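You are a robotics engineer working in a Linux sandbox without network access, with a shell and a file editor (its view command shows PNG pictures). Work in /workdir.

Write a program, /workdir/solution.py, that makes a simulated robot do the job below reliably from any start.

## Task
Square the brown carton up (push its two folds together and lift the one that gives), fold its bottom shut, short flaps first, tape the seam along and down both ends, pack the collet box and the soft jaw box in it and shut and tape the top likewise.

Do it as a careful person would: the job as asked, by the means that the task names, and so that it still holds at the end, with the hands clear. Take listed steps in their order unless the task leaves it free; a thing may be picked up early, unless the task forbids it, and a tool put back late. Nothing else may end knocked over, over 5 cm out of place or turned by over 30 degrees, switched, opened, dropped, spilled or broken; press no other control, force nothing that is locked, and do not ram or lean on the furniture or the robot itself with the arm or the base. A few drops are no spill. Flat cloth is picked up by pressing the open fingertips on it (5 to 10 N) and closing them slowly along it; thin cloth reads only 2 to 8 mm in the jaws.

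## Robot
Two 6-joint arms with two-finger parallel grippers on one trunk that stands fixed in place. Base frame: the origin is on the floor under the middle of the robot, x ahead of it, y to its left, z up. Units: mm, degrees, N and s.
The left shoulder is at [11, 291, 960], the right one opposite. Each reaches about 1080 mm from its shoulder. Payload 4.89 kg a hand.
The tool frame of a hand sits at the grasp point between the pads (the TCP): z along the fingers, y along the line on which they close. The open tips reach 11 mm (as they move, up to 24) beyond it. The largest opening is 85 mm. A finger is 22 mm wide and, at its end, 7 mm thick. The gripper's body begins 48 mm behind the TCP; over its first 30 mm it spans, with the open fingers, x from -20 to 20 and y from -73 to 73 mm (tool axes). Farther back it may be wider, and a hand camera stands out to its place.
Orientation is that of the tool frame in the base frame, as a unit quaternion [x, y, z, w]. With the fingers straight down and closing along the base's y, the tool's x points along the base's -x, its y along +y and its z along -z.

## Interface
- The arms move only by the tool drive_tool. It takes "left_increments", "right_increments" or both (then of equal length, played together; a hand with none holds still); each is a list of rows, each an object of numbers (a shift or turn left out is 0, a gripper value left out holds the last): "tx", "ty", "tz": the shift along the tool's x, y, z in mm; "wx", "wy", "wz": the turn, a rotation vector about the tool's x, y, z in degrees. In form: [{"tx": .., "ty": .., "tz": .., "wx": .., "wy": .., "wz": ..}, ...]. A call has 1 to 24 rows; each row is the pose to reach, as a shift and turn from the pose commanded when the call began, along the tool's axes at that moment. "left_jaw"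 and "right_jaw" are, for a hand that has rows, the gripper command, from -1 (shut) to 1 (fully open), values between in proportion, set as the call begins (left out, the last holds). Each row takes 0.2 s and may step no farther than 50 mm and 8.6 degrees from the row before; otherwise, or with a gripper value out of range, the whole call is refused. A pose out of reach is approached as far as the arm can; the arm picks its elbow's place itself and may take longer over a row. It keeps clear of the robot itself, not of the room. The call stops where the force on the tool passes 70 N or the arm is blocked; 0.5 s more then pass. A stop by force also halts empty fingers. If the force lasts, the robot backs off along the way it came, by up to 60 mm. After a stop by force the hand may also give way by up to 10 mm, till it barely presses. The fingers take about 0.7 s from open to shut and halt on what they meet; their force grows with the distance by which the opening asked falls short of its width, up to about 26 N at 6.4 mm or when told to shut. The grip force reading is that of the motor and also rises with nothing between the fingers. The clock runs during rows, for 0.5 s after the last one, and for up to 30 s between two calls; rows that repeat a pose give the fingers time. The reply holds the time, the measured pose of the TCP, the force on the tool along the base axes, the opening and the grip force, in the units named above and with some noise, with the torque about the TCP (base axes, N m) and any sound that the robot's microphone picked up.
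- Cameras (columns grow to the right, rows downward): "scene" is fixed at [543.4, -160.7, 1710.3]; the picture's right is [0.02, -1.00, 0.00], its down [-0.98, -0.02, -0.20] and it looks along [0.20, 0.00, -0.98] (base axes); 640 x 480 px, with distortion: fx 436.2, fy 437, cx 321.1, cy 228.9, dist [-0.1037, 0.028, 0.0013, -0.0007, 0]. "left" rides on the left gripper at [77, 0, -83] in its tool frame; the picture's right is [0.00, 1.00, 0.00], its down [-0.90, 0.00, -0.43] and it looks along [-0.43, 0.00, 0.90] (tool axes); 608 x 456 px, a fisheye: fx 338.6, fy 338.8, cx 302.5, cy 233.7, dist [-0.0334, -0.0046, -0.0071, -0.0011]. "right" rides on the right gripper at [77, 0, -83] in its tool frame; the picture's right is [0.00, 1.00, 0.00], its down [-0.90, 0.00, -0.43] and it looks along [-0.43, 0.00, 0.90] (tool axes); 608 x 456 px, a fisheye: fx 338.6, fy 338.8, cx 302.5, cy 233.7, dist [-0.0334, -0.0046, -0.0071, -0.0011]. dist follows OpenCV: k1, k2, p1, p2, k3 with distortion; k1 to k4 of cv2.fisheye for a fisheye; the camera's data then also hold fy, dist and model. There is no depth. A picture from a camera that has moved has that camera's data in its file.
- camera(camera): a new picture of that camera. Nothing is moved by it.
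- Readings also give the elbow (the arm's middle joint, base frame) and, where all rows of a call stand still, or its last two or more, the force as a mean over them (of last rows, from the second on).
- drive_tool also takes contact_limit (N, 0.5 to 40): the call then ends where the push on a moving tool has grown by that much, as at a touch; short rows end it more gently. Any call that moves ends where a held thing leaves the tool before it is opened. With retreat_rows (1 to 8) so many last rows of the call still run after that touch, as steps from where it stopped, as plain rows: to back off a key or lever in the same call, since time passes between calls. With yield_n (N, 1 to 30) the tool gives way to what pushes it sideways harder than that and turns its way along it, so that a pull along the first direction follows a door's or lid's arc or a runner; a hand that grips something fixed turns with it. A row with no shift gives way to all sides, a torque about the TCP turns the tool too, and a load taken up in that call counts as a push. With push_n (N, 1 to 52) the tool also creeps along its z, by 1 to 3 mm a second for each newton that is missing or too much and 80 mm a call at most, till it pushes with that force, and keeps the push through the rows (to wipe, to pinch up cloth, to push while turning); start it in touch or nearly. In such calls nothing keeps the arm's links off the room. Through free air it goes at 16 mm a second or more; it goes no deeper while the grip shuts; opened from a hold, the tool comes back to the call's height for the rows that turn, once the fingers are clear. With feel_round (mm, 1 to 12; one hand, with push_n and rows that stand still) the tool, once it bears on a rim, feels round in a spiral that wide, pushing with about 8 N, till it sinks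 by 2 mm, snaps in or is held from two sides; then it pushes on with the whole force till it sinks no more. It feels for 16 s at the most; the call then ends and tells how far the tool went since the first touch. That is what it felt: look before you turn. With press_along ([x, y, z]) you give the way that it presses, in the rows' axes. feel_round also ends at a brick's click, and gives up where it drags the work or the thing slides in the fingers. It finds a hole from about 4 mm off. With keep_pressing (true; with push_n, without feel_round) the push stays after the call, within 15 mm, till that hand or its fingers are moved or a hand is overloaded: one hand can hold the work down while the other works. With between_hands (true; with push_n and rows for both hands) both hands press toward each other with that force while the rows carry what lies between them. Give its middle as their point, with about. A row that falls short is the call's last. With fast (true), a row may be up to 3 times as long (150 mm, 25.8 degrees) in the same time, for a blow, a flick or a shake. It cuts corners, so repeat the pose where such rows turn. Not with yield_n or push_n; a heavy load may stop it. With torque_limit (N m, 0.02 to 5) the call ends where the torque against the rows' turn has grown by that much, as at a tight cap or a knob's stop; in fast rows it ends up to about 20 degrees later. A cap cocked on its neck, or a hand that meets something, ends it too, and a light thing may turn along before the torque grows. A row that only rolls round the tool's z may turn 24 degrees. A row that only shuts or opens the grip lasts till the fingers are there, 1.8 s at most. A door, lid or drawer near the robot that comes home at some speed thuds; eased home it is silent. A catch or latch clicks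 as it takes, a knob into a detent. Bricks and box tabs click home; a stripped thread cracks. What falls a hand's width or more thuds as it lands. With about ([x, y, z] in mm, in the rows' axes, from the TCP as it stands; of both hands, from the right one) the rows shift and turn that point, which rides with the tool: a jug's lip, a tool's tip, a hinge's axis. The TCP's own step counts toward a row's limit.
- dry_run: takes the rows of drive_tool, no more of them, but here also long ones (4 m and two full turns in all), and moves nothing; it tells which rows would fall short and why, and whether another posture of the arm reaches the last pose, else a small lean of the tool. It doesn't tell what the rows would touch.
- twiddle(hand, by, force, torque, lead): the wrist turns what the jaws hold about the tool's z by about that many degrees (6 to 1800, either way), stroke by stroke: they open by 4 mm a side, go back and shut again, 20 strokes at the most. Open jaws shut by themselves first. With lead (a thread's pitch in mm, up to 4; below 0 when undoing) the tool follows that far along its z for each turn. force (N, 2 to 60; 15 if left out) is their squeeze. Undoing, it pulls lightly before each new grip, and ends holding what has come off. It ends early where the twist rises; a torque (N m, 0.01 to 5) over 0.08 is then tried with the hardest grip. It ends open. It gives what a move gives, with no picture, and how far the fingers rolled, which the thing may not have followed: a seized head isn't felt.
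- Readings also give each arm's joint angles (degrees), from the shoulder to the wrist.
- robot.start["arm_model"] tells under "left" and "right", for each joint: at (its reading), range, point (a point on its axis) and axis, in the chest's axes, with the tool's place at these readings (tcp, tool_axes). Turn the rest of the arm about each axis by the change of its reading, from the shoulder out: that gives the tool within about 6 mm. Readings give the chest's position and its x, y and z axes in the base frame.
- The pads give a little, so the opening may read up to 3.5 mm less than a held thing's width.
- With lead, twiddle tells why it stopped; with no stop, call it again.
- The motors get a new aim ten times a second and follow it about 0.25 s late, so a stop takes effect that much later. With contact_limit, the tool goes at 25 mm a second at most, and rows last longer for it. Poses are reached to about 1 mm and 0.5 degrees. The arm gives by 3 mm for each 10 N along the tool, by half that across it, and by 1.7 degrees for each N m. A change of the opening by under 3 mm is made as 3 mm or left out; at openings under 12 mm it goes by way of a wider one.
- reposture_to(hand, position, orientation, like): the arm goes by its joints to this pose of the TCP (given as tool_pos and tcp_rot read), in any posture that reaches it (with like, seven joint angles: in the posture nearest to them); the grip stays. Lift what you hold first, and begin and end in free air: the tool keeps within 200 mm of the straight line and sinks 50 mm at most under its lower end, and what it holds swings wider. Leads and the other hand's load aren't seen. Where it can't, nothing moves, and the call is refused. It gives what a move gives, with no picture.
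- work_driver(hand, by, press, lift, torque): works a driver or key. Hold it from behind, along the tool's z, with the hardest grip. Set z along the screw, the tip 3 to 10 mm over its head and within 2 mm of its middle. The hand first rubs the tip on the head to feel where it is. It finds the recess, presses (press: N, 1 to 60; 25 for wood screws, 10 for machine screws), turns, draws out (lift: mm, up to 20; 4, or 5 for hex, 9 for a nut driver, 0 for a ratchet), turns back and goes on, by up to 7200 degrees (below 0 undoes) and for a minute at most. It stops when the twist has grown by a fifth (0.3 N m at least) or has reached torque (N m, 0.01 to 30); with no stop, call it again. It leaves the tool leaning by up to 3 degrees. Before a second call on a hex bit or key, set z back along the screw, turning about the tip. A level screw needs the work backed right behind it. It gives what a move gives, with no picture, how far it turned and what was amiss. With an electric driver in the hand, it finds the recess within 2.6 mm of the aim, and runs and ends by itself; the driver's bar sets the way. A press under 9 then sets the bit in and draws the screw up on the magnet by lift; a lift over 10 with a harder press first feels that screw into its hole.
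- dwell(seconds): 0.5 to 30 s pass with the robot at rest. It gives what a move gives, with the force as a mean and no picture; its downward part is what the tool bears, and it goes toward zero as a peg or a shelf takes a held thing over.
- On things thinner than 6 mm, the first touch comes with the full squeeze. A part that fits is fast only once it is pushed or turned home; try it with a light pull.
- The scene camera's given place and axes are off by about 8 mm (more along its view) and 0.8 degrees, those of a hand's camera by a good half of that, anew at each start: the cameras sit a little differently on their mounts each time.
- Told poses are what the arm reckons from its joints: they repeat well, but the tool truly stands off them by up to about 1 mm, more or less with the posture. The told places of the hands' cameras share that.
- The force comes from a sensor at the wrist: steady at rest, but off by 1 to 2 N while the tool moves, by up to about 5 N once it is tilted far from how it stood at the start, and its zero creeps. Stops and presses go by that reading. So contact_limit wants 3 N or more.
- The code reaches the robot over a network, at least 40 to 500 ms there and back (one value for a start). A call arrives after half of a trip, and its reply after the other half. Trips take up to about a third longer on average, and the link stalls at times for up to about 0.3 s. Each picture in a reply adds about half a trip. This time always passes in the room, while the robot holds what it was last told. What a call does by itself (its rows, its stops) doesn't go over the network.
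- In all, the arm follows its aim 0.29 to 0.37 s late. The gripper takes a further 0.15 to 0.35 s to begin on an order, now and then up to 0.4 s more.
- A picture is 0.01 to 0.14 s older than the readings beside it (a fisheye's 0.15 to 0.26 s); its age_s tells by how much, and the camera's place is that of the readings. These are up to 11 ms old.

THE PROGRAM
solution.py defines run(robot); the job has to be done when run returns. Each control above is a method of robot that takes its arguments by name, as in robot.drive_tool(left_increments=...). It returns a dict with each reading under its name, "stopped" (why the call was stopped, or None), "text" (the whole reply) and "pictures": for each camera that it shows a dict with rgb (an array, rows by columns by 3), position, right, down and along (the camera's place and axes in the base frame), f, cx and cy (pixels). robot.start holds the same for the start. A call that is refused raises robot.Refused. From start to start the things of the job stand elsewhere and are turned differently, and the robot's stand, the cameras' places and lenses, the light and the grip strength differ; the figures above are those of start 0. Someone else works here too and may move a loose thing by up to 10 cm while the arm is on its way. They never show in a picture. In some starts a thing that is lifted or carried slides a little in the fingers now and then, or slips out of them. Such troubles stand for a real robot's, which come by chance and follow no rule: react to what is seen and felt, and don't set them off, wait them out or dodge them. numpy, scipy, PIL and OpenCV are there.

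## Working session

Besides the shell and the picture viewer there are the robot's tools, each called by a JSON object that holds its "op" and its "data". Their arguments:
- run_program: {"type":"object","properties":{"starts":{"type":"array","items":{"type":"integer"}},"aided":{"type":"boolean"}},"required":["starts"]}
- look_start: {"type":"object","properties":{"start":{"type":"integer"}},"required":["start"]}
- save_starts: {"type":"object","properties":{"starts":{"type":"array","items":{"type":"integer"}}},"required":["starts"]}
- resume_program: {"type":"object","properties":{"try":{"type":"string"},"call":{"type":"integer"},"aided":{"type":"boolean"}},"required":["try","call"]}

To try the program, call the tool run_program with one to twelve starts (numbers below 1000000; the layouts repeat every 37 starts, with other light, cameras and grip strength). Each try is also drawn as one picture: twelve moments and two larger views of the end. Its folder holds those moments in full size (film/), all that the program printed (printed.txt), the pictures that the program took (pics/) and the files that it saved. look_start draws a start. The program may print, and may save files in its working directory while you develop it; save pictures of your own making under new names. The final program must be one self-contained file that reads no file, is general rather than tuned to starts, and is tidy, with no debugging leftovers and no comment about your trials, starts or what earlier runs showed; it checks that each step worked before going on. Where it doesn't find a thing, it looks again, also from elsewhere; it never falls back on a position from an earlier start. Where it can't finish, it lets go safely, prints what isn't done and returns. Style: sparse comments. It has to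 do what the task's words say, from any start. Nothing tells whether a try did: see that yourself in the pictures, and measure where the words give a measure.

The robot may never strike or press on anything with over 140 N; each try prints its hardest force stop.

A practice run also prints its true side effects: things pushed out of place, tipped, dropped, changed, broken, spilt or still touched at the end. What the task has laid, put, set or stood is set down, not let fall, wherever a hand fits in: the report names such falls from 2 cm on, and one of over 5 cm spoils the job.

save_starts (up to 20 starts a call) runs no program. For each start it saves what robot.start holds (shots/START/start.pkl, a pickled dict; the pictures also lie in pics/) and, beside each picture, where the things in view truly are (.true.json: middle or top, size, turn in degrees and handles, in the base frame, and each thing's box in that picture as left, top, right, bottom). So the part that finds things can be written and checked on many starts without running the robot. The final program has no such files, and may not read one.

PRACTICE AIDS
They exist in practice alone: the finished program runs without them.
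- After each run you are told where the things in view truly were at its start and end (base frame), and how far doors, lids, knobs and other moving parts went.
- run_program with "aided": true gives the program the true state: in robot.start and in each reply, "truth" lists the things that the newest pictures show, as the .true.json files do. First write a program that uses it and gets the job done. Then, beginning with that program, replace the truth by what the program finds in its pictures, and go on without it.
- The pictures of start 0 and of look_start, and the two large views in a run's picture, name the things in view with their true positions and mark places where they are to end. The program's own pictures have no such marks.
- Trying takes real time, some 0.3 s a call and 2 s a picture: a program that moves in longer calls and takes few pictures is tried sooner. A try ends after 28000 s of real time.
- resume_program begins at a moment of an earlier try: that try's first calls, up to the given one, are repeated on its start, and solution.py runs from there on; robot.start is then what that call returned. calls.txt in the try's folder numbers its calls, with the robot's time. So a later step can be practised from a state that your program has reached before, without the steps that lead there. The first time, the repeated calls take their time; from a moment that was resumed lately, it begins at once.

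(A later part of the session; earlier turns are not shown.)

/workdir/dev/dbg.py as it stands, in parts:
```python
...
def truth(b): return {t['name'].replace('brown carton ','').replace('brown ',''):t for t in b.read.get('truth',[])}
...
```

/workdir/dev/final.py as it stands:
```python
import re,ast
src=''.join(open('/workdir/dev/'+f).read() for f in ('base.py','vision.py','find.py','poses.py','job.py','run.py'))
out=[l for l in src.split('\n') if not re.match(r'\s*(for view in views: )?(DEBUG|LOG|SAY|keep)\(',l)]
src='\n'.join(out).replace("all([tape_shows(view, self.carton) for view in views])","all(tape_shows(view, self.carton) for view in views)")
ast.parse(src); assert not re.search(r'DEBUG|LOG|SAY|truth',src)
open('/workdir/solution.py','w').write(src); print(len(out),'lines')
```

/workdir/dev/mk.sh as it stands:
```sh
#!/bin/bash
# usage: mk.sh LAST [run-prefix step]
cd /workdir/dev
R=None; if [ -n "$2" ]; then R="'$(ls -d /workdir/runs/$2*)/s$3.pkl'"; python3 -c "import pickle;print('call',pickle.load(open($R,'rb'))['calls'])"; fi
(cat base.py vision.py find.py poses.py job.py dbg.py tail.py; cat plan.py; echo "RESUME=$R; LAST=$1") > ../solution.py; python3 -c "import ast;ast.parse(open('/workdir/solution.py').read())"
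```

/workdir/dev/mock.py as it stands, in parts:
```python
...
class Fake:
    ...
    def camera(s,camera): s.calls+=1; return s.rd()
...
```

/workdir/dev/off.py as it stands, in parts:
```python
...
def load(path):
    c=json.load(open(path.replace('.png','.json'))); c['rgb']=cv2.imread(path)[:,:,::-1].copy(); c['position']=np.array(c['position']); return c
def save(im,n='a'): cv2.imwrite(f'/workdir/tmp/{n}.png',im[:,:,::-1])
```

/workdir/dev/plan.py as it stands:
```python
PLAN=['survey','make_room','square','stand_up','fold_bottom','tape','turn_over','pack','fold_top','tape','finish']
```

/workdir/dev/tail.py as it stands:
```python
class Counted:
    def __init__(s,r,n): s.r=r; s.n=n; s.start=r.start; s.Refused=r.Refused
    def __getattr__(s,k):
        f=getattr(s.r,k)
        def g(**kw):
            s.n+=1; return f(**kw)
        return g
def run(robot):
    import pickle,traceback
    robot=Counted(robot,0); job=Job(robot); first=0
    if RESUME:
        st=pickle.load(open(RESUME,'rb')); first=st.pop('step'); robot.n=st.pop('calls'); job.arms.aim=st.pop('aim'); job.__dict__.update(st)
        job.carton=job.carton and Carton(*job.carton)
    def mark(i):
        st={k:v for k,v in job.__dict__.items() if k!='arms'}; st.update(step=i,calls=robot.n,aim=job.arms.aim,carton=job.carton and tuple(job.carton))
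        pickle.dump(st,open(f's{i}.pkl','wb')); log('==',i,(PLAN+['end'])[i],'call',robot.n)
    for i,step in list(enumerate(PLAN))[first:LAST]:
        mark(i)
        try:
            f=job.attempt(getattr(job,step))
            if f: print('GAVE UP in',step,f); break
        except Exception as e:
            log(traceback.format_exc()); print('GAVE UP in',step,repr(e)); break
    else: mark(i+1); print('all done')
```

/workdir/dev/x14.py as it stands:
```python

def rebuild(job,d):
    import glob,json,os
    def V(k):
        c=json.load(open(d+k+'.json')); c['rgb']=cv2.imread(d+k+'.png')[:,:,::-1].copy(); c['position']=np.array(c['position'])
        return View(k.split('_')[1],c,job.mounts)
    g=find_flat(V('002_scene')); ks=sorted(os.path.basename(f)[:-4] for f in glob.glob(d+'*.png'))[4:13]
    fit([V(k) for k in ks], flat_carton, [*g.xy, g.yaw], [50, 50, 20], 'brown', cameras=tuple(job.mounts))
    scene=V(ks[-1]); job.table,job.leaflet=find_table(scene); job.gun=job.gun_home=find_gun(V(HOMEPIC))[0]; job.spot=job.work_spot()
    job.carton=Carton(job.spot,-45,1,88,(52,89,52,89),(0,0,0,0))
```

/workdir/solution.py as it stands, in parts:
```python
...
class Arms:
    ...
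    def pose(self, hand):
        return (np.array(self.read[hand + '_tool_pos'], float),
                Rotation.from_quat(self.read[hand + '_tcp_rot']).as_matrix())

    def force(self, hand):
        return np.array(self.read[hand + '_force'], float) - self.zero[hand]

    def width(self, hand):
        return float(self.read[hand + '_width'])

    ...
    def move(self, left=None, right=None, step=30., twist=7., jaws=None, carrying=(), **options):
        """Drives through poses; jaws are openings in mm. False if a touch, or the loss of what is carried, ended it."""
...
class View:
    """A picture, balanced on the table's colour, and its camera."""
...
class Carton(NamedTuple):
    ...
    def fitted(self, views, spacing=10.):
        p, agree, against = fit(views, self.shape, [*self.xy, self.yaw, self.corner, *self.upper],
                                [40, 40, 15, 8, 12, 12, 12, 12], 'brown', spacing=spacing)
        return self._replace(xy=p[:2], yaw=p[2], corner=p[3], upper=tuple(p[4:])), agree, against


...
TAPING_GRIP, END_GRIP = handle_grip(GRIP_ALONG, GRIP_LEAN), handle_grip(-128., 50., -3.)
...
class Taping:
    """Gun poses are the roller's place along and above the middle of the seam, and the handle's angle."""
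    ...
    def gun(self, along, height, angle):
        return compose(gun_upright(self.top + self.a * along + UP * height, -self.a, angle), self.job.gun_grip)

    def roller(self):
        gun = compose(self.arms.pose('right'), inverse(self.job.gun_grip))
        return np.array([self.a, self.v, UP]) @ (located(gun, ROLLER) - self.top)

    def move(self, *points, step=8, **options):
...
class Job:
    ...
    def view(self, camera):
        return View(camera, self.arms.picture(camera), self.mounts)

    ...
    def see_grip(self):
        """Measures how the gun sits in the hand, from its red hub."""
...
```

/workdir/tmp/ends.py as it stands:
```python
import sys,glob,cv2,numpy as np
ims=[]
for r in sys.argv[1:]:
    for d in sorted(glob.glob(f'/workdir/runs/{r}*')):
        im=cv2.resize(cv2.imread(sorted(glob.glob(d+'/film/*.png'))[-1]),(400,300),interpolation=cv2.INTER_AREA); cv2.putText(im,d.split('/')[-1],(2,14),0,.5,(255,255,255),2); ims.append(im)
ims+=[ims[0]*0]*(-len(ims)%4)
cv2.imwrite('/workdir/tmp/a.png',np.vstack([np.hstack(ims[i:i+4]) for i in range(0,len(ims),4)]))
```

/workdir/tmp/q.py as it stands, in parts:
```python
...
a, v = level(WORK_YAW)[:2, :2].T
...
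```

View /workdir/runs/085_start372/film.png

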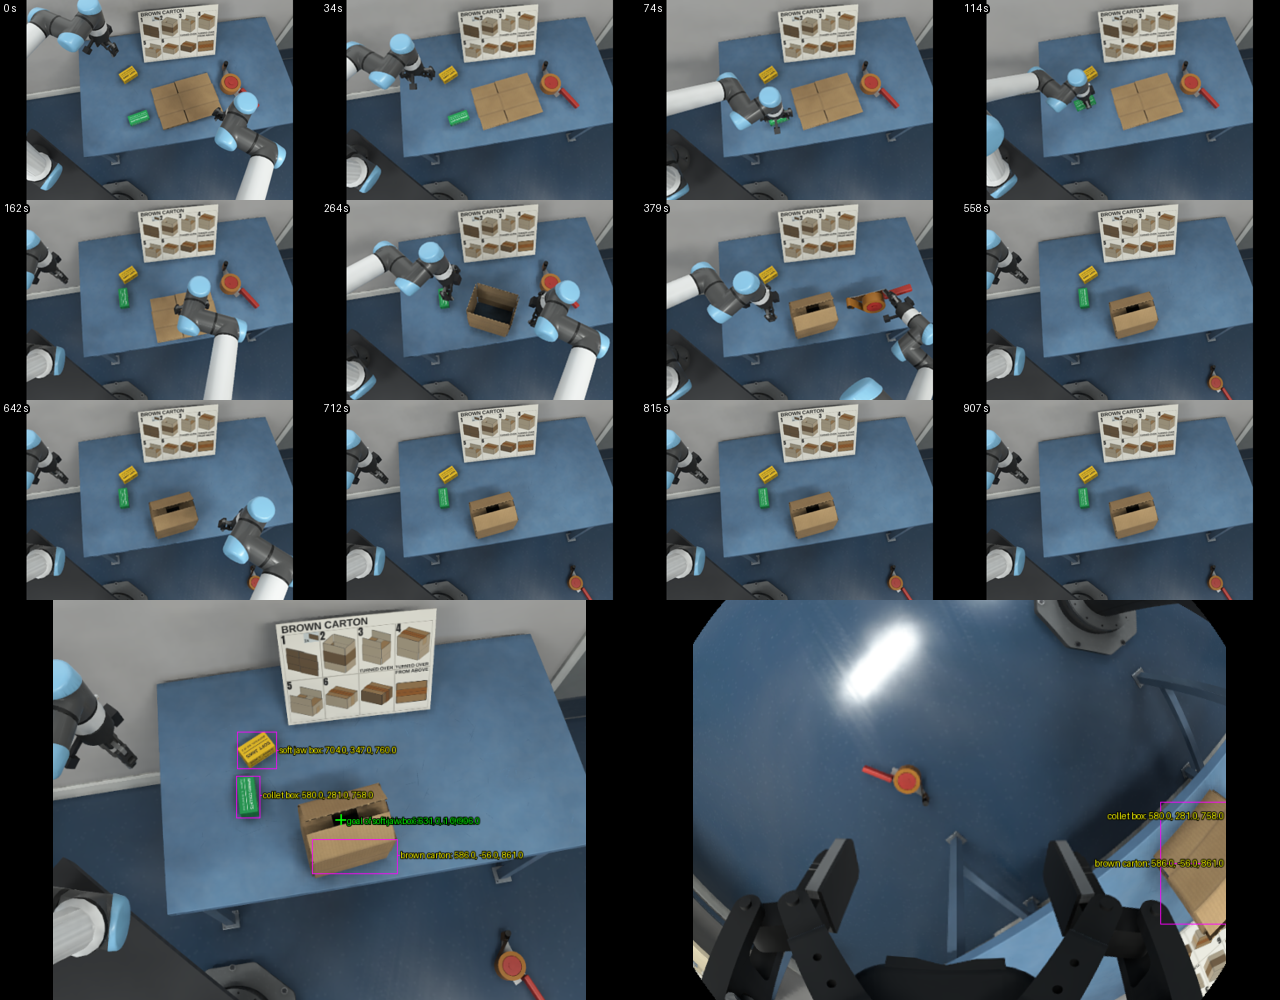

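```bash
cd /workdir; python3 - <<'E'
from PIL import Image
d='runs/085_start372/pics/'
names=['179_right','188_right','191_left','196_right','199_right','212_left','213_right','222_right']
W,H=380,285
im=Image.new('RGB',(W*4,H*2))
for i,n in enumerate(names):
    im.paste(Image.open(d+n+'.png').convert('RGB').resize((W,H)),((i%4)*W,(i//4)*H))
im.save('tmp/a.png')
E
cat > dev/x19.py <<'E'

HOMEPIC='179_right'
def run(robot):
    robot=Counted(robot,0); job=Job(robot); rebuild(job,'/workdir/runs/085_start372/pics/'); arms=job.arms
    print(robot.start['text'][-200:], arms.width('right'), arms.force('right'), job.spot)
    job.gun_grip=TAPING_GRIP; print(job.see_grip()); job.view('scene')
    print(open('log.txt').read(), truth(arms).get('red tape gun',{}).get('centre'))
E
cd dev; ./mk.sh 11; cat x14.py x19.py >> ../solution.py
```

```text
(no output)
```

View /workdir/tmp/a.png

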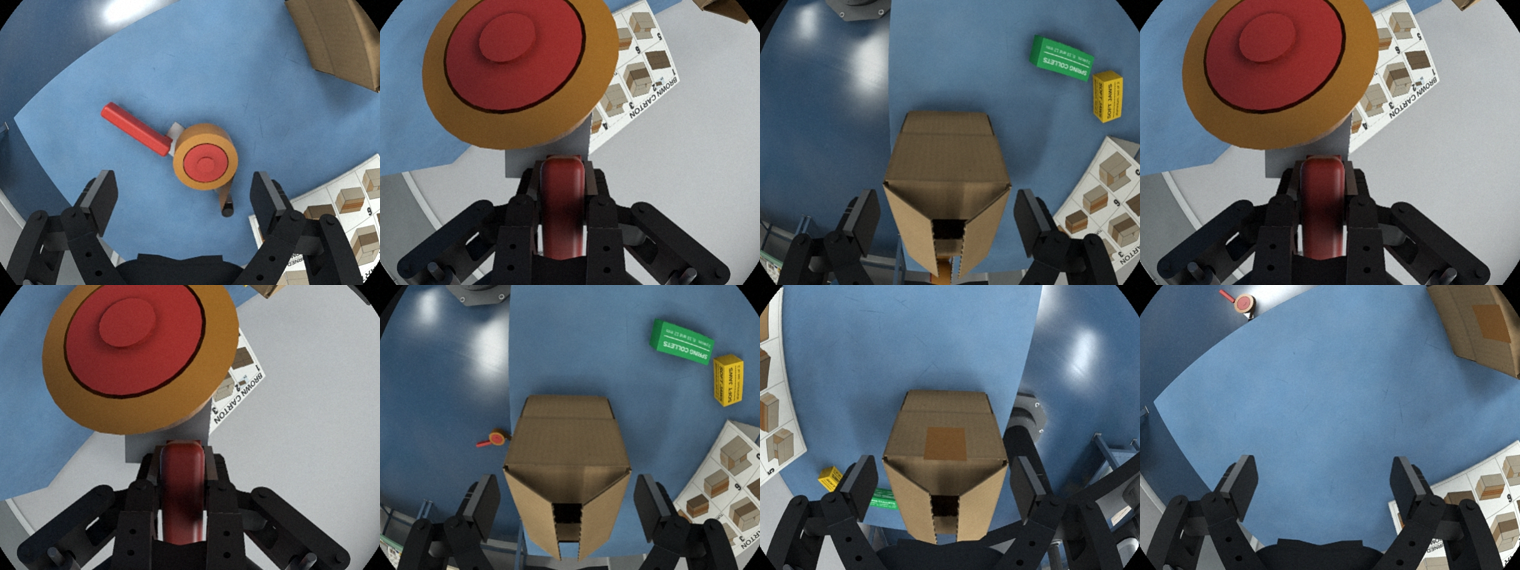

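{"op": "resume_program", "data": {"try": "085_start372", "call": 163, "aided": true}}

```text
start 372: the program ran to its end; ended at 409 s after 2 calls; force stops 0; side effects: spares carton back bottom is still touched; spares carton front bottom is still touched; carton gun is still touched; picture: runs/086_start372/film.png
truly, at the start (base frame, mm): brown carton middle [716.0, 44.0, 742.0], turned -37.0 degrees; collet box middle [540.0, 147.0, 758.0], turned 147.0 degrees; brown carton inside top [689.0, 9.0, 813.0], turned -37.0 degrees; soft jaw box middle [704.0, 347.0, 760.0], turned 162.0 degrees; brown carton back bottom flap middle [775.0, -110.0, 751.0], turned to 0.0 degrees (shut 90.0, open 0.0); brown carton front bottom flap middle [664.0, -24.0, 742.0], turned to 0.0 degrees (shut 90.0, open 0.0); brown carton back wall middle [827.0, -41.0, 751.0], turned to 178.0 degrees (shut 90.0, open 0.0); brown carton left bottom flap middle [642.0, -3.0, 748.0], turned to 0.0 degrees (shut 90.0, open 0.0); red tape gun middle [982.0, -185.0, 769.0], turned 73.0 degrees; brown carton left wall middle [692.0, 62.0, 748.0], turned to 2.0 degrees (shut 90.0, open 0.0); brown carton back top flap middle [880.0, 27.0, 751.0], turned to 0.0 degrees (shut 90.0, open 0.0); brown carton front top flap middle [769.0, 113.0, 742.0], turned to 0.0 degrees (shut 90.0, open 0.0); brown carton left top flap middle [743.0, 128.0, 748.0], turned to 0.0 degrees (shut 90.0, open 0.0)
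truly, at the end (base frame, mm): brown carton middle [586.0, -55.0, 861.0], turned -38.0 degrees; collet box middle [580.0, 281.0, 758.0], turned -135.0 degrees; brown carton inside top [631.0, 1.0, 906.0], turned -38.0 degrees; soft jaw box middle [704.0, 347.0, 760.0], turned 162.0 degrees; brown carton left bottom flap middle [580.0, 39.0, 908.0], turned to 89.6 degrees (shut 90.0, open 0.0); red tape gun middle [828.0, -158.0, 931.0], turned 142.0 degrees; brown carton front bottom flap middle [608.0, -28.0, 916.0], turned to 84.3 degrees (shut 90.0, open 0.0); brown carton back bottom flap middle [657.0, 26.0, 916.0], turned to 84.1 degrees (shut 90.0, open 0.0); brown carton left wall middle [553.0, 63.0, 861.0], turned to 87.8 degrees (shut 90.0, open 0.0); brown carton back wall middle [679.0, 54.0, 861.0], turned to 92.2 degrees (shut 90.0, open 0.0); brown carton right bottom flap middle [685.0, -41.0, 908.0], turned to 89.8 degrees (shut 90.0, open 0.0); brown carton left top flap middle [553.0, 63.0, 779.0], turned to 0.0 degrees (shut 90.0, open 0.0); brown carton right wall middle [713.0, -64.0, 861.0], turned to 87.8 degrees (shut 90.0, open 0.0); brown carton front top flap middle [587.0, -55.0, 775.0], turned to 1.2 degrees (shut 90.0, open 0.0); brown carton back top flap middle [679.0, 54.0, 775.0], turned to 0.5 degrees (shut 90.0, open 0.0); brown carton right top flap middle [713.0, -64.0, 779.0], turned to -0.0 degrees (shut 90.0, open 0.0)
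truly, parts that move: brown carton back bottom flap turns from 90 (shut) to 0 (open) degrees: 0 at the start, 0 to 87.9 on the way, 84.1 at the end; brown carton front bottom flap turns from 90 (shut) to 0 (open) degrees: 0 at the start, 0 to 89.1 on the way, 84.3 at the end; brown carton back wall turns from 90 (shut) to 0 (open) degrees: 178 at the start, 45 to 178 on the way, 92.2 at the end; brown carton left bottom flap turns from 90 (shut) to 0 (open) degrees: 0 at the start, 0 to 149.3 on the way, 89.6 at the end; brown carton left wall turns from 90 (shut) to 0 (open) degrees: 2 at the start, 2 to 135 on the way, 87.8 at the end; brown carton back top flap turns from 90 (shut) to 0 (open) degrees: 0 at the start, -0.2 to 0.5 on the way, 0.5 at the end; brown carton front top flap turns from 90 (shut) to 0 (open) degrees: 0 at the start, 0 to 1.5 on the way, 1.2 at the end; brown carton left top flap turns from 90 (shut) to 0 (open) degrees: 0 at the start, 0 to 0 on the way, 0 at the end
1], [-0.0001, 0.0001, 1.0]]
heard: rip
stopped in row 5 (right hand): the force on the tool changed by as much as was asked; the commanded pose now lies on the row's line, as far along as the tool got 22.0 [ 1.9 -1.8 -3.2] [640.5   9.5]
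True
grip t404 n1 [-41.3  25.2   0.8   1.1] 36 {'yaw': 142.0, 'tilt': 90} 
 [828.0, -158.0, 931.0]
```

{"op": "resume_program", "data": {"try": "085_start372", "call": 166, "aided": true}}

```text
start 372: the program ran to its end; ended at 419 s after 2 calls; force stops 0; side effects: spares carton back bottom is still touched; spares carton front bottom is still touched; carton gun is still touched; picture: runs/087_start372/film.png
truly, at the start (base frame, mm): brown carton middle [716.0, 44.0, 742.0], turned -37.0 degrees; collet box middle [540.0, 147.0, 758.0], turned 147.0 degrees; brown carton inside top [689.0, 9.0, 813.0], turned -37.0 degrees; soft jaw box middle [704.0, 347.0, 760.0], turned 162.0 degrees; brown carton back bottom flap middle [775.0, -110.0, 751.0], turned to 0.0 degrees (shut 90.0, open 0.0); brown carton front bottom flap middle [664.0, -24.0, 742.0], turned to 0.0 degrees (shut 90.0, open 0.0); brown carton back wall middle [827.0, -41.0, 751.0], turned to 178.0 degrees (shut 90.0, open 0.0); brown carton left bottom flap middle [642.0, -3.0, 748.0], turned to 0.0 degrees (shut 90.0, open 0.0); red tape gun middle [982.0, -185.0, 769.0], turned 73.0 degrees; brown carton left wall middle [692.0, 62.0, 748.0], turned to 2.0 degrees (shut 90.0, open 0.0); brown carton back top flap middle [880.0, 27.0, 751.0], turned to 0.0 degrees (shut 90.0, open 0.0); brown carton front top flap middle [769.0, 113.0, 742.0], turned to 0.0 degrees (shut 90.0, open 0.0); brown carton left top flap middle [743.0, 128.0, 748.0], turned to 0.0 degrees (shut 90.0, open 0.0)
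truly, at the end (base frame, mm): brown carton middle [586.0, -55.0, 861.0], turned -38.0 degrees; collet box middle [580.0, 281.0, 758.0], turned -135.0 degrees; brown carton inside top [631.0, 1.0, 906.0], turned -38.0 degrees; soft jaw box middle [704.0, 347.0, 760.0], turned 162.0 degrees; brown carton left bottom flap middle [580.0, 39.0, 908.0], turned to 90.0 degrees (shut 90.0, open 0.0); red tape gun middle [743.0, -90.0, 1064.0], turned -41.0 degrees; brown carton front bottom flap middle [608.0, -27.0, 912.0], turned to 90.3 degrees (shut 90.0, open 0.0); brown carton back bottom flap middle [657.0, 26.0, 912.0], turned to 90.3 degrees (shut 90.0, open 0.0); brown carton left wall middle [553.0, 63.0, 861.0], turned to 87.8 degrees (shut 90.0, open 0.0); brown carton back wall middle [679.0, 54.0, 861.0], turned to 92.2 degrees (shut 90.0, open 0.0); brown carton right bottom flap middle [686.0, -41.0, 908.0], turned to 90.0 degrees (shut 90.0, open 0.0); brown carton left top flap middle [553.0, 63.0, 779.0], turned to 0.0 degrees (shut 90.0, open 0.0); brown carton right wall middle [713.0, -64.0, 861.0], turned to 87.8 degrees (shut 90.0, open 0.0); brown carton front top flap middle [587.0, -55.0, 775.0], turned to 1.1 degrees (shut 90.0, open 0.0); brown carton right top flap middle [713.0, -64.0, 779.0], turned to -0.0 degrees (shut 90.0, open 0.0)
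truly, parts that move: brown carton back bottom flap turns from 90 (shut) to 0 (open) degrees: 0 at the start, 0 to 90.3 on the way, 90.3 at the end; brown carton front bottom flap turns from 90 (shut) to 0 (open) degrees: 0 at the start, 0 to 90.3 on the way, 90.3 at the end; brown carton back wall turns from 90 (shut) to 0 (open) degrees: 178 at the start, 92.2 to 178 on the way, 92.2 at the end; brown carton left bottom flap turns from 90 (shut) to 0 (open) degrees: 0 at the start, 0 to 90 on the way, 90 at the end; brown carton left wall turns from 90 (shut) to 0 (open) degrees: 2 at the start, 2 to 87.8 on the way, 87.8 at the end; brown carton back top flap turns from 90 (shut) to 0 (open) degrees: 0 at the start, 0 to 0 on the way, 0 at the end; brown carton front top flap turns from 90 (shut) to 0 (open) degrees: 0 at the start, 0 to 1.2 on the way, 1.1 at the end; brown carton left top flap turns from 90 (shut) to 0 (open) degrees: 0 at the start, 0 to 0 on the way, 0 at the end
bow: [220.0, -397.9, 1353.1]
right joints allow a turn about the tool's z of: [200.0, -140.0]
chest position: [-0.2, -0.0, 960.0]
chest axes: [[1.0, 0.0, 0.0002], [0.0, 1.0, 0.0], [-0.0002, 0.0, 1.0]] 22.0 [ 2.4 -0.9 -3.4] [640.5   9.5]
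True
grip t414 n1 [-41.2  25.1   1.   -0.5] 32 {'yaw': -41.0, 'tilt': 90} 
 [743.0, -90.0, 1064.0]
```

```bash
cd /workdir; cat > dev/x19.py <<'E'

def run(robot):
    print({k:v for k,v in robot.start.items() if k not in ('pictures','text','truth','arm_model') and 'chest' not in k and 'allow' not in k and 'elbow' not in k})
    robot.camera(camera='scene')
E
cd dev; ./mk.sh 11; cat x19.py >> ../solution.py
```

```text
(no output)
```

{"op": "resume_program", "data": {"try": "085_start372", "call": 167}}

```text
start 372: the program ran to its end; ended at 419 s after 1 calls; force stops 0; side effects: spares carton back bottom is still touched; spares carton front bottom is still touched; carton gun is still touched; picture: runs/088_start372/film.png
truly, at the start (base frame, mm): brown carton middle [716.0, 44.0, 742.0], turned -37.0 degrees; collet box middle [540.0, 147.0, 758.0], turned 147.0 degrees; brown carton inside top [689.0, 9.0, 813.0], turned -37.0 degrees; soft jaw box middle [704.0, 347.0, 760.0], turned 162.0 degrees; brown carton back bottom flap middle [775.0, -110.0, 751.0], turned to 0.0 degrees (shut 90.0, open 0.0); brown carton front bottom flap middle [664.0, -24.0, 742.0], turned to 0.0 degrees (shut 90.0, open 0.0); brown carton back wall middle [827.0, -41.0, 751.0], turned to 178.0 degrees (shut 90.0, open 0.0); brown carton left bottom flap middle [642.0, -3.0, 748.0], turned to 0.0 degrees (shut 90.0, open 0.0); red tape gun middle [982.0, -185.0, 769.0], turned 73.0 degrees; brown carton left wall middle [692.0, 62.0, 748.0], turned to 2.0 degrees (shut 90.0, open 0.0); brown carton back top flap middle [880.0, 27.0, 751.0], turned to 0.0 degrees (shut 90.0, open 0.0); brown carton front top flap middle [769.0, 113.0, 742.0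], turned to 0.0 degrees (shut 90.0, open 0.0); brown carton left top flap middle [743.0, 128.0, 748.0], turned to 0.0 degrees (shut 90.0, open 0.0)
truly, at the end (base frame, mm): brown carton middle [586.0, -55.0, 861.0], turned -38.0 degrees; collet box middle [580.0, 281.0, 758.0], turned -135.0 degrees; brown carton inside top [631.0, 1.0, 906.0], turned -38.0 degrees; soft jaw box middle [704.0, 347.0, 760.0], turned 162.0 degrees; brown carton left bottom flap middle [580.0, 39.0, 908.0], turned to 90.0 degrees (shut 90.0, open 0.0); brown carton front bottom flap middle [608.0, -27.0, 912.0], turned to 90.3 degrees (shut 90.0, open 0.0); red tape gun middle [661.0, -25.0, 1075.0], turned -39.0 degrees; brown carton back bottom flap middle [657.0, 26.0, 912.0], turned to 90.3 degrees (shut 90.0, open 0.0); brown carton left wall middle [553.0, 63.0, 861.0], turned to 87.8 degrees (shut 90.0, open 0.0); brown carton back wall middle [679.0, 54.0, 861.0], turned to 92.2 degrees (shut 90.0, open 0.0); brown carton right bottom flap middle [686.0, -41.0, 908.0], turned to 90.0 degrees (shut 90.0, open 0.0); brown carton left top flap middle [553.0, 63.0, 779.0], turned to 0.0 degrees (shut 90.0, open 0.0); brown carton right wall middle [713.0, -64.0, 861.0], turned to 87.8 degrees (shut 90.0, open 0.0); brown carton front top flap middle [587.0, -55.0, 775.0], turned to 1.1 degrees (shut 90.0, open 0.0)
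truly, parts that move: brown carton back bottom flap turns from 90 (shut) to 0 (open) degrees: 0 at the start, 0 to 90.3 on the way, 90.3 at the end; brown carton front bottom flap turns from 90 (shut) to 0 (open) degrees: 0 at the start, 0 to 90.3 on the way, 90.3 at the end; brown carton back wall turns from 90 (shut) to 0 (open) degrees: 178 at the start, 92.2 to 178 on the way, 92.2 at the end; brown carton left bottom flap turns from 90 (shut) to 0 (open) degrees: 0 at the start, 0 to 90 on the way, 90 at the end; brown carton left wall turns from 90 (shut) to 0 (open) degrees: 2 at the start, 2 to 87.8 on the way, 87.8 at the end; brown carton back top flap turns from 90 (shut) to 0 (open) degrees: 0 at the start, 0 to 0 on the way, 0 at the end; brown carton front top flap turns from 90 (shut) to 0 (open) degrees: 0 at the start, 0 to 1.2 on the way, 1.1 at the end; brown carton left top flap turns from 90 (shut) to 0 (open) degrees: 0 at the start, 0 to 0 on the way, 0 at the end
{'stopped': None, 'clock': 418.6, 'left_tool_pos': [585.3, 36.9, 933.3], 'left_tcp_rot': [0.324, 0.921, -0.071, 0.205], 'left_force': [-3.2, 3.9, 12.1], 'left_wrist_torque': [-0.09, 0.1, -0.08], 'left_width': 64.1, 'left_gripper_force': 4.5, 'left_joint angles': [21.5, 19.0, 0.0, 110.7, 153.9, 82.8, -15.8], 'right_tool_pos': [634.2, -2.9, 1107.5], 'right_tcp_rot': [-0.461, 0.693, 0.065, 0.55], 'right_force': [3.4, -0.6, 5.1], 'right_wrist_torque': [-0.29, 0.01, 0.18], 'right_width': 22.0, 'right_gripper_force': 33.9, 'right_joint angles': [18.0, 17.8, 0.0, 112.8, 196.1, 69.5, -36.0], 'heard': 'rip, rip'}
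```

```bash
cd /workdir; cat > dev/x19.py <<'E'

HOMEPIC='179_right'
def run(robot):
    import json
    d='/workdir/runs/085_start372/pics/'
    robot=Counted(robot,0); job=Job(robot); rebuild(job,d); arms=job.arms
    c=json.load(open(d+'191_left.json')); c['rgb']=cv2.imread(d+'191_left.png')[:,:,::-1].copy(); c['position']=np.array(c['position'])
    job.carton=job.carton._replace(xy=np.array([633.,0.]),yaw=-38.).fitted([View('left',c,job.mounts)])[0]
    job.gun_grip=TAPING_GRIP; job.see_grip(); t=Taping(job); t.hold=arms.aim['left']; wall=t.roller()[0]
    arms.zero['right']=np.array([0,0,-4.5]); print(job.carton.xy,job.carton.yaw,wall)
    t.move((wall-3.5,-46,135),left=t.hold,step=3); t.move((wall-3.5,-12,135))
    pts=[(wall - 1.5, -5.5, 110), (wall - 1.5, 2, 90), (wall - 4.5, 6.5, 75), (wall - 10.5, 8, 68),(82, 7, 66), (45, 7, 66)]
    rows=arms.rows({'right':[t.gun(*p) for p in pts]},8,5)['right']
    for i in range(0,len(rows),2):
        arms.move(right=rows[i:i+2],step=9)
        R=arms.pose('right')[1]; f=arms.force('right')
        print(i+2,t.roller()[[0,2]],np.array([f@t.a,f@t.v,f[2]]),(R.T@np.array(arms.read['right_wrist_torque'])*100).round(),arms.width('right'))
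E
cd dev; ./mk.sh 11; cat x14.py x19.py >> ../solution.py
```

```text
(no output)
```

{"op": "resume_program", "data": {"try": "085_start372", "call": 163}}

```text
start 372: the program ran to its end; ended at 442 s after 24 calls; force stops 0; side effects: carton gun is still touched; picture: runs/089_start372/film.png
truly, at the start (base frame, mm): brown carton middle [716.0, 44.0, 742.0], turned -37.0 degrees; collet box middle [540.0, 147.0, 758.0], turned 147.0 degrees; brown carton inside top [689.0, 9.0, 813.0], turned -37.0 degrees; soft jaw box middle [704.0, 347.0, 760.0], turned 162.0 degrees; brown carton back bottom flap middle [775.0, -110.0, 751.0], turned to 0.0 degrees (shut 90.0, open 0.0); brown carton front bottom flap middle [664.0, -24.0, 742.0], turned to 0.0 degrees (shut 90.0, open 0.0); brown carton back wall middle [827.0, -41.0, 751.0], turned to 178.0 degrees (shut 90.0, open 0.0); brown carton left bottom flap middle [642.0, -3.0, 748.0], turned to 0.0 degrees (shut 90.0, open 0.0); red tape gun middle [982.0, -185.0, 769.0], turned 73.0 degrees; brown carton left wall middle [692.0, 62.0, 748.0], turned to 2.0 degrees (shut 90.0, open 0.0); brown carton back top flap middle [880.0, 27.0, 751.0], turned to 0.0 degrees (shut 90.0, open 0.0); brown carton front top flap middle [769.0, 113.0, 742.0], turned to 0.0 degrees (shut 90.0, open 0.0); brown carton left top flap middle [743.0, 128.0, 748.0], turned to 0.0 degrees (shut 90.0, open 0.0)
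truly, at the end (base frame, mm): brown carton middle [570.0, -49.0, 861.0], turned -42.0 degrees; collet box middle [580.0, 281.0, 758.0], turned -135.0 degrees; brown carton inside top [617.0, 4.0, 906.0], turned -42.0 degrees; soft jaw box middle [704.0, 347.0, 760.0], turned 162.0 degrees; brown carton left bottom flap middle [567.0, 51.0, 908.0], turned to 89.6 degrees (shut 90.0, open 0.0); brown carton back bottom flap middle [637.0, 35.0, 913.0], turned to 88.9 degrees (shut 90.0, open 0.0); brown carton front bottom flap middle [593.0, -23.0, 913.0], turned to 88.2 degrees (shut 90.0, open 0.0); red tape gun middle [662.0, -25.0, 1076.0], turned -41.0 degrees; brown carton left wall middle [539.0, 74.0, 861.0], turned to 92.3 degrees (shut 90.0, open 0.0); brown carton back wall middle [661.0, 62.0, 861.0], turned to 87.7 degrees (shut 90.0, open 0.0); brown carton right bottom flap middle [664.0, -39.0, 908.0], turned to 89.7 degrees (shut 90.0, open 0.0); brown carton right wall middle [691.0, -61.0, 861.0], turned to 92.3 degrees (shut 90.0, open 0.0); brown carton left top flap middle [539.0, 74.0, 779.0], turned to -0.0 degrees (shut 90.0, open 0.0); brown carton front top flap middle [570.0, -49.0, 775.0], turned to 1.2 degrees (shut 90.0, open 0.0)
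truly, parts that move: brown carton back bottom flap turns from 90 (shut) to 0 (open) degrees: 0 at the start, 0 to 88.9 on the way, 88.9 at the end; brown carton front bottom flap turns from 90 (shut) to 0 (open) degrees: 0 at the start, 0 to 88.2 on the way, 88.2 at the end; brown carton back wall turns from 90 (shut) to 0 (open) degrees: 178 at the start, 87.7 to 178 on the way, 87.7 at the end; brown carton left bottom flap turns from 90 (shut) to 0 (open) degrees: 0 at the start, 0 to 89.6 on the way, 89.6 at the end; brown carton left wall turns from 90 (shut) to 0 (open) degrees: 2 at the start, 2 to 92.3 on the way, 92.3 at the end; brown carton back top flap turns from 90 (shut) to 0 (open) degrees: 0 at the start, 0 to 0 on the way, 0 at the end; brown carton front top flap turns from 90 (shut) to 0 (open) degrees: 0 at the start, 0 to 1.2 on the way, 1.2 at the end; brown carton left top flap turns from 90 (shut) to 0 (open) degrees: 0 at the start, 0 to 0 on the way, -0 at the end
[634.6  -2. ] -38.713608345282424 113.73196730048707
2 [113.4 -14.7] [ 8.8 -1.   1.5] [ 12.  28. -55.] 22.0
4 [112.6 -14.8] [ 8.8 -0.5  0.3] [ 13.   8. -64.] 22.0
6 [112.6 -13.4] [ 6.3 -1.3  1.5] [ 27.  25. -51.] 22.0
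8 [112.2 -11.1] [ 5.9 -0.2  1.2] [  3.  20. -35.] 22.0
10 [112.1  -7.2] [5.4 0.3 0.6] [-14.  19. -25.] 22.0
12 [112.1  -5.8] [ 3.8 -0.1  0.8] [-16.  19. -10.] 22.0
14 [111.9  -4.8] [4.6 0.1 0.8] [-13.  13. -19.] 22.0
16 [112.3  -4. ] [3.4 0.9 1.1] [ -9.  25. -10.] 22.0
18 [111.4  -1.1] [3.5 0.1 1.3] [-23.  17.  -3.] 22.0
20 [110.7   2.3] [3.3 1.3 0.9] [-50.  18.  17.] 22.0
22 [110.8   1.6] [2.2 1.  1.2] [-35.  21.  20.] 22.0
24 [109.6   3.2] [2.  1.  1.5] [-30.  18.  17.] 22.0
26 [108.8   4.9] [2.5 1.1 0.8] [-42.  11.  22.] 22.0
28 [107.7   7. ] [3.2 1.6 1.5] [-44.  20.  16.] 22.0
30 [107.7   7.9] [5.7 1.1 1.3] [-15.  13. -27.] 22.0
32 [104.3   8.7] [6.6 1.6 1.5] [ -9.  24. -42.] 22.0
34 [97.4  9.5] [9.9 2.2 1.6] [ 20.  -3. -97.] 22.3
36 [86.2 10.2] [10.8  3.1  2.1] [  20.   -2. -109.] 23.5
38 [65.1 10.5] [6.  0.8 5.1] [ -9.   9. -47.] 24.4
40 [49.3 13.5] [ 1.7  0.9 18.2] [  9.  18. -65.] 22.3
```

```bash
cd /workdir; sed -i "s/t.hold=arms.aim\['left'\];/t.hold=placed(t.top - t.a * 65 - UP * 4, leaning(-t.a, 25), [11, 0, 18]);/; s/arms.width('right'))$/arms.width('right'),arms.force('left')[2])/" dev/x19.py; cd dev; ./mk.sh 11; cat x14.py x19.py >> ../solution.py
```

```text
(no output)
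```

{"op": "resume_program", "data": {"try": "085_start372", "call": 163}}

```text
start 372: the program ran to its end; ended at 441 s after 23 calls; force stops 0; side effects: spares carton back bottom is still touched; spares carton front bottom is still touched; carton gun is still touched; picture: runs/090_start372/film.png
truly, at the start (base frame, mm): brown carton middle [716.0, 44.0, 742.0], turned -37.0 degrees; collet box middle [540.0, 147.0, 758.0], turned 147.0 degrees; brown carton inside top [689.0, 9.0, 813.0], turned -37.0 degrees; soft jaw box middle [704.0, 347.0, 760.0], turned 162.0 degrees; brown carton back bottom flap middle [775.0, -110.0, 751.0], turned to 0.0 degrees (shut 90.0, open 0.0); brown carton front bottom flap middle [664.0, -24.0, 742.0], turned to 0.0 degrees (shut 90.0, open 0.0); brown carton back wall middle [827.0, -41.0, 751.0], turned to 178.0 degrees (shut 90.0, open 0.0); brown carton left bottom flap middle [642.0, -3.0, 748.0], turned to 0.0 degrees (shut 90.0, open 0.0); red tape gun middle [982.0, -185.0, 769.0], turned 73.0 degrees; brown carton left wall middle [692.0, 62.0, 748.0], turned to 2.0 degrees (shut 90.0, open 0.0); brown carton back top flap middle [880.0, 27.0, 751.0], turned to 0.0 degrees (shut 90.0, open 0.0); brown carton front top flap middle [769.0, 113.0, 742.0], turned to 0.0 degrees (shut 90.0, open 0.0); brown carton left top flap middle [743.0, 128.0, 748.0], turned to 0.0 degrees (shut 90.0, open 0.0)
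truly, at the end (base frame, mm): brown carton middle [586.0, -55.0, 861.0], turned -38.0 degrees; collet box middle [580.0, 281.0, 758.0], turned -135.0 degrees; brown carton inside top [631.0, 1.0, 906.0], turned -38.0 degrees; soft jaw box middle [704.0, 347.0, 760.0], turned 162.0 degrees; brown carton left bottom flap middle [580.0, 39.0, 908.0], turned to 90.1 degrees (shut 90.0, open 0.0); red tape gun middle [660.0, -25.0, 1075.0], turned -38.0 degrees; brown carton front bottom flap middle [609.0, -27.0, 912.0], turned to 90.4 degrees (shut 90.0, open 0.0); brown carton back bottom flap middle [657.0, 26.0, 912.0], turned to 90.3 degrees (shut 90.0, open 0.0); brown carton left wall middle [553.0, 63.0, 861.0], turned to 87.8 degrees (shut 90.0, open 0.0); brown carton back wall middle [680.0, 54.0, 861.0], turned to 92.2 degrees (shut 90.0, open 0.0); brown carton right bottom flap middle [686.0, -41.0, 908.0], turned to 90.1 degrees (shut 90.0, open 0.0); brown carton left top flap middle [553.0, 63.0, 779.0], turned to 0.0 degrees (shut 90.0, open 0.0); brown carton right wall middle [713.0, -64.0, 861.0], turned to 87.8 degrees (shut 90.0, open 0.0); brown carton front top flap middle [587.0, -55.0, 775.0], turned to 1.0 degrees (shut 90.0, open 0.0)
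truly, parts that move: brown carton back bottom flap turns from 90 (shut) to 0 (open) degrees: 0 at the start, 0 to 90.3 on the way, 90.3 at the end; brown carton front bottom flap turns from 90 (shut) to 0 (open) degrees: 0 at the start, 0 to 90.4 on the way, 90.4 at the end; brown carton back wall turns from 90 (shut) to 0 (open) degrees: 178 at the start, 92.2 to 178 on the way, 92.2 at the end; brown carton left bottom flap turns from 90 (shut) to 0 (open) degrees: 0 at the start, 0 to 90.1 on the way, 90.1 at the end; brown carton left wall turns from 90 (shut) to 0 (open) degrees: 2 at the start, 2 to 87.8 on the way, 87.8 at the end; brown carton back top flap turns from 90 (shut) to 0 (open) degrees: 0 at the start, 0 to 0 on the way, 0 at the end; brown carton front top flap turns from 90 (shut) to 0 (open) degrees: 0 at the start, 0 to 1.2 on the way, 1 at the end; brown carton left top flap turns from 90 (shut) to 0 (open) degrees: 0 at the start, 0 to 0 on the way, 0 at the end
[634.6  -2. ] -38.713608345282424 113.71310696406597
2 [113.4 -15.2] [ 8.6 -0.5  1.6] [ 18.  13. -54.] 22.0 13.3
4 [112.9 -15.3] [9.3 0.5 1.7] [ 15.  24. -61.] 22.0 12.9
6 [113.  -14.1] [ 8.6 -0.2  0.9] [ -0.  20. -56.] 22.0 13.0
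8 [112.4 -11.1] [ 6.9 -0.1  0.8] [ -8.  13. -39.] 22.0 13.4
10 [112.6  -7. ] [ 5.2 -0.4  1.3] [ -9.  25. -24.] 22.0 12.9
12 [112.7  -5.1] [4.6 0.1 0.8] [-10.  19. -20.] 22.0 12.9
14 [112.6  -5.6] [4.7 0.3 0.7] [-12.  12. -21.] 22.0 12.9
16 [112.2  -3.5] [4.8 0.3 0.7] [-27.  19. -11.] 22.0 13.7
18 [111.8  -1.2] [3.5 0.3 1.3] [-22.  14.  -2.] 22.0 12.7
20 [110.8   2.6] [2.2 0.6 1. ] [-34.  17.  18.] 22.0 12.6
22 [110.9   2.2] [3.9 0.7 1.7] [-34.  17.   1.] 22.0 12.8
24 [109.9   3.6] [2.3 1.3 1. ] [-38.  16.  21.] 22.0 12.7
26 [108.6   5.4] [2.4 1.4 1.1] [-42.  14.  24.] 22.0 13.0
28 [107.2   6.9] [2.5 1.5 1.1] [-44.  13.  24.] 22.0 12.5
30 [105.9   8.2] [3.8 1.8 2.2] [-29.  19.  -2.] 22.0 12.8
32 [103.4  10. ] [6.2 1.  4.6] [ -8.   7. -45.] 22.0 12.7
34 [92.1 12.6] [ 3.8  1.9 10.7] [ -2.   2. -52.] 22.0 12.2
36 [78.3 12.7] [ 3.6  1.9 11.1] [-20.  17. -40.] 22.0 12.3
38 [62.9 13. ] [ 4.3  2.2 11.6] [-27.  15. -42.] 22.0 12.2
40 [49.3 12.7] [ 3.2  2.1 11.7] [ -7.  17. -46.] 22.0 12.2
```

```bash
cd /workdir; python3 dev/final.py; cmp solution.py dev/final_084.py && echo same; wc -l solution.py; python3 tmp/ver.py 085; python3 tmp/ends.py 085; ls tmp/*.png | head -30
```

```text
1718 lines
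same
1717 solution.py
/workdir/runs/085_start372 INCOMPLETE
start373 2 pppppprrrlrrrrprppppppllpllplppprrlrrrrpr
start374 2 pppppprrlrrrrprppppppllpllplppprrlrrrrpr
start375 2 pppppprrrlrrrrprpppppplllpllplppprrlrrrrprr
start376 2 pppppprrrlrrrrprpppplrpllpllplppprrlrrrrprr
start377 2 pppppprrlrrrrprppppppllpllplppprrlrrrrpr
start378 2 pppppprrlrrrrprppppppllpllplppprrlrrrrpr
start379 2 pppppprrlrrrrprppppppllpllplppprrlrrrrpr
start380 2 pppppprrrlrrrrprppppppllpllplppprrlrrrrprr
start381 2 pppppprrlrrrrprppppppllpllplppprrlrrrrpr
start382 2 pppppprrrlrrrrprppppppllpllplppprrlrrrrprr
start383 3 pppppprrrlrrrrprppppppllpllplppprrlrrrrprr
tmp/a.png
tmp/b.png
tmp/m0.png
tmp/m1.png
tmp/ver0.png
tmp/ver1.png
```

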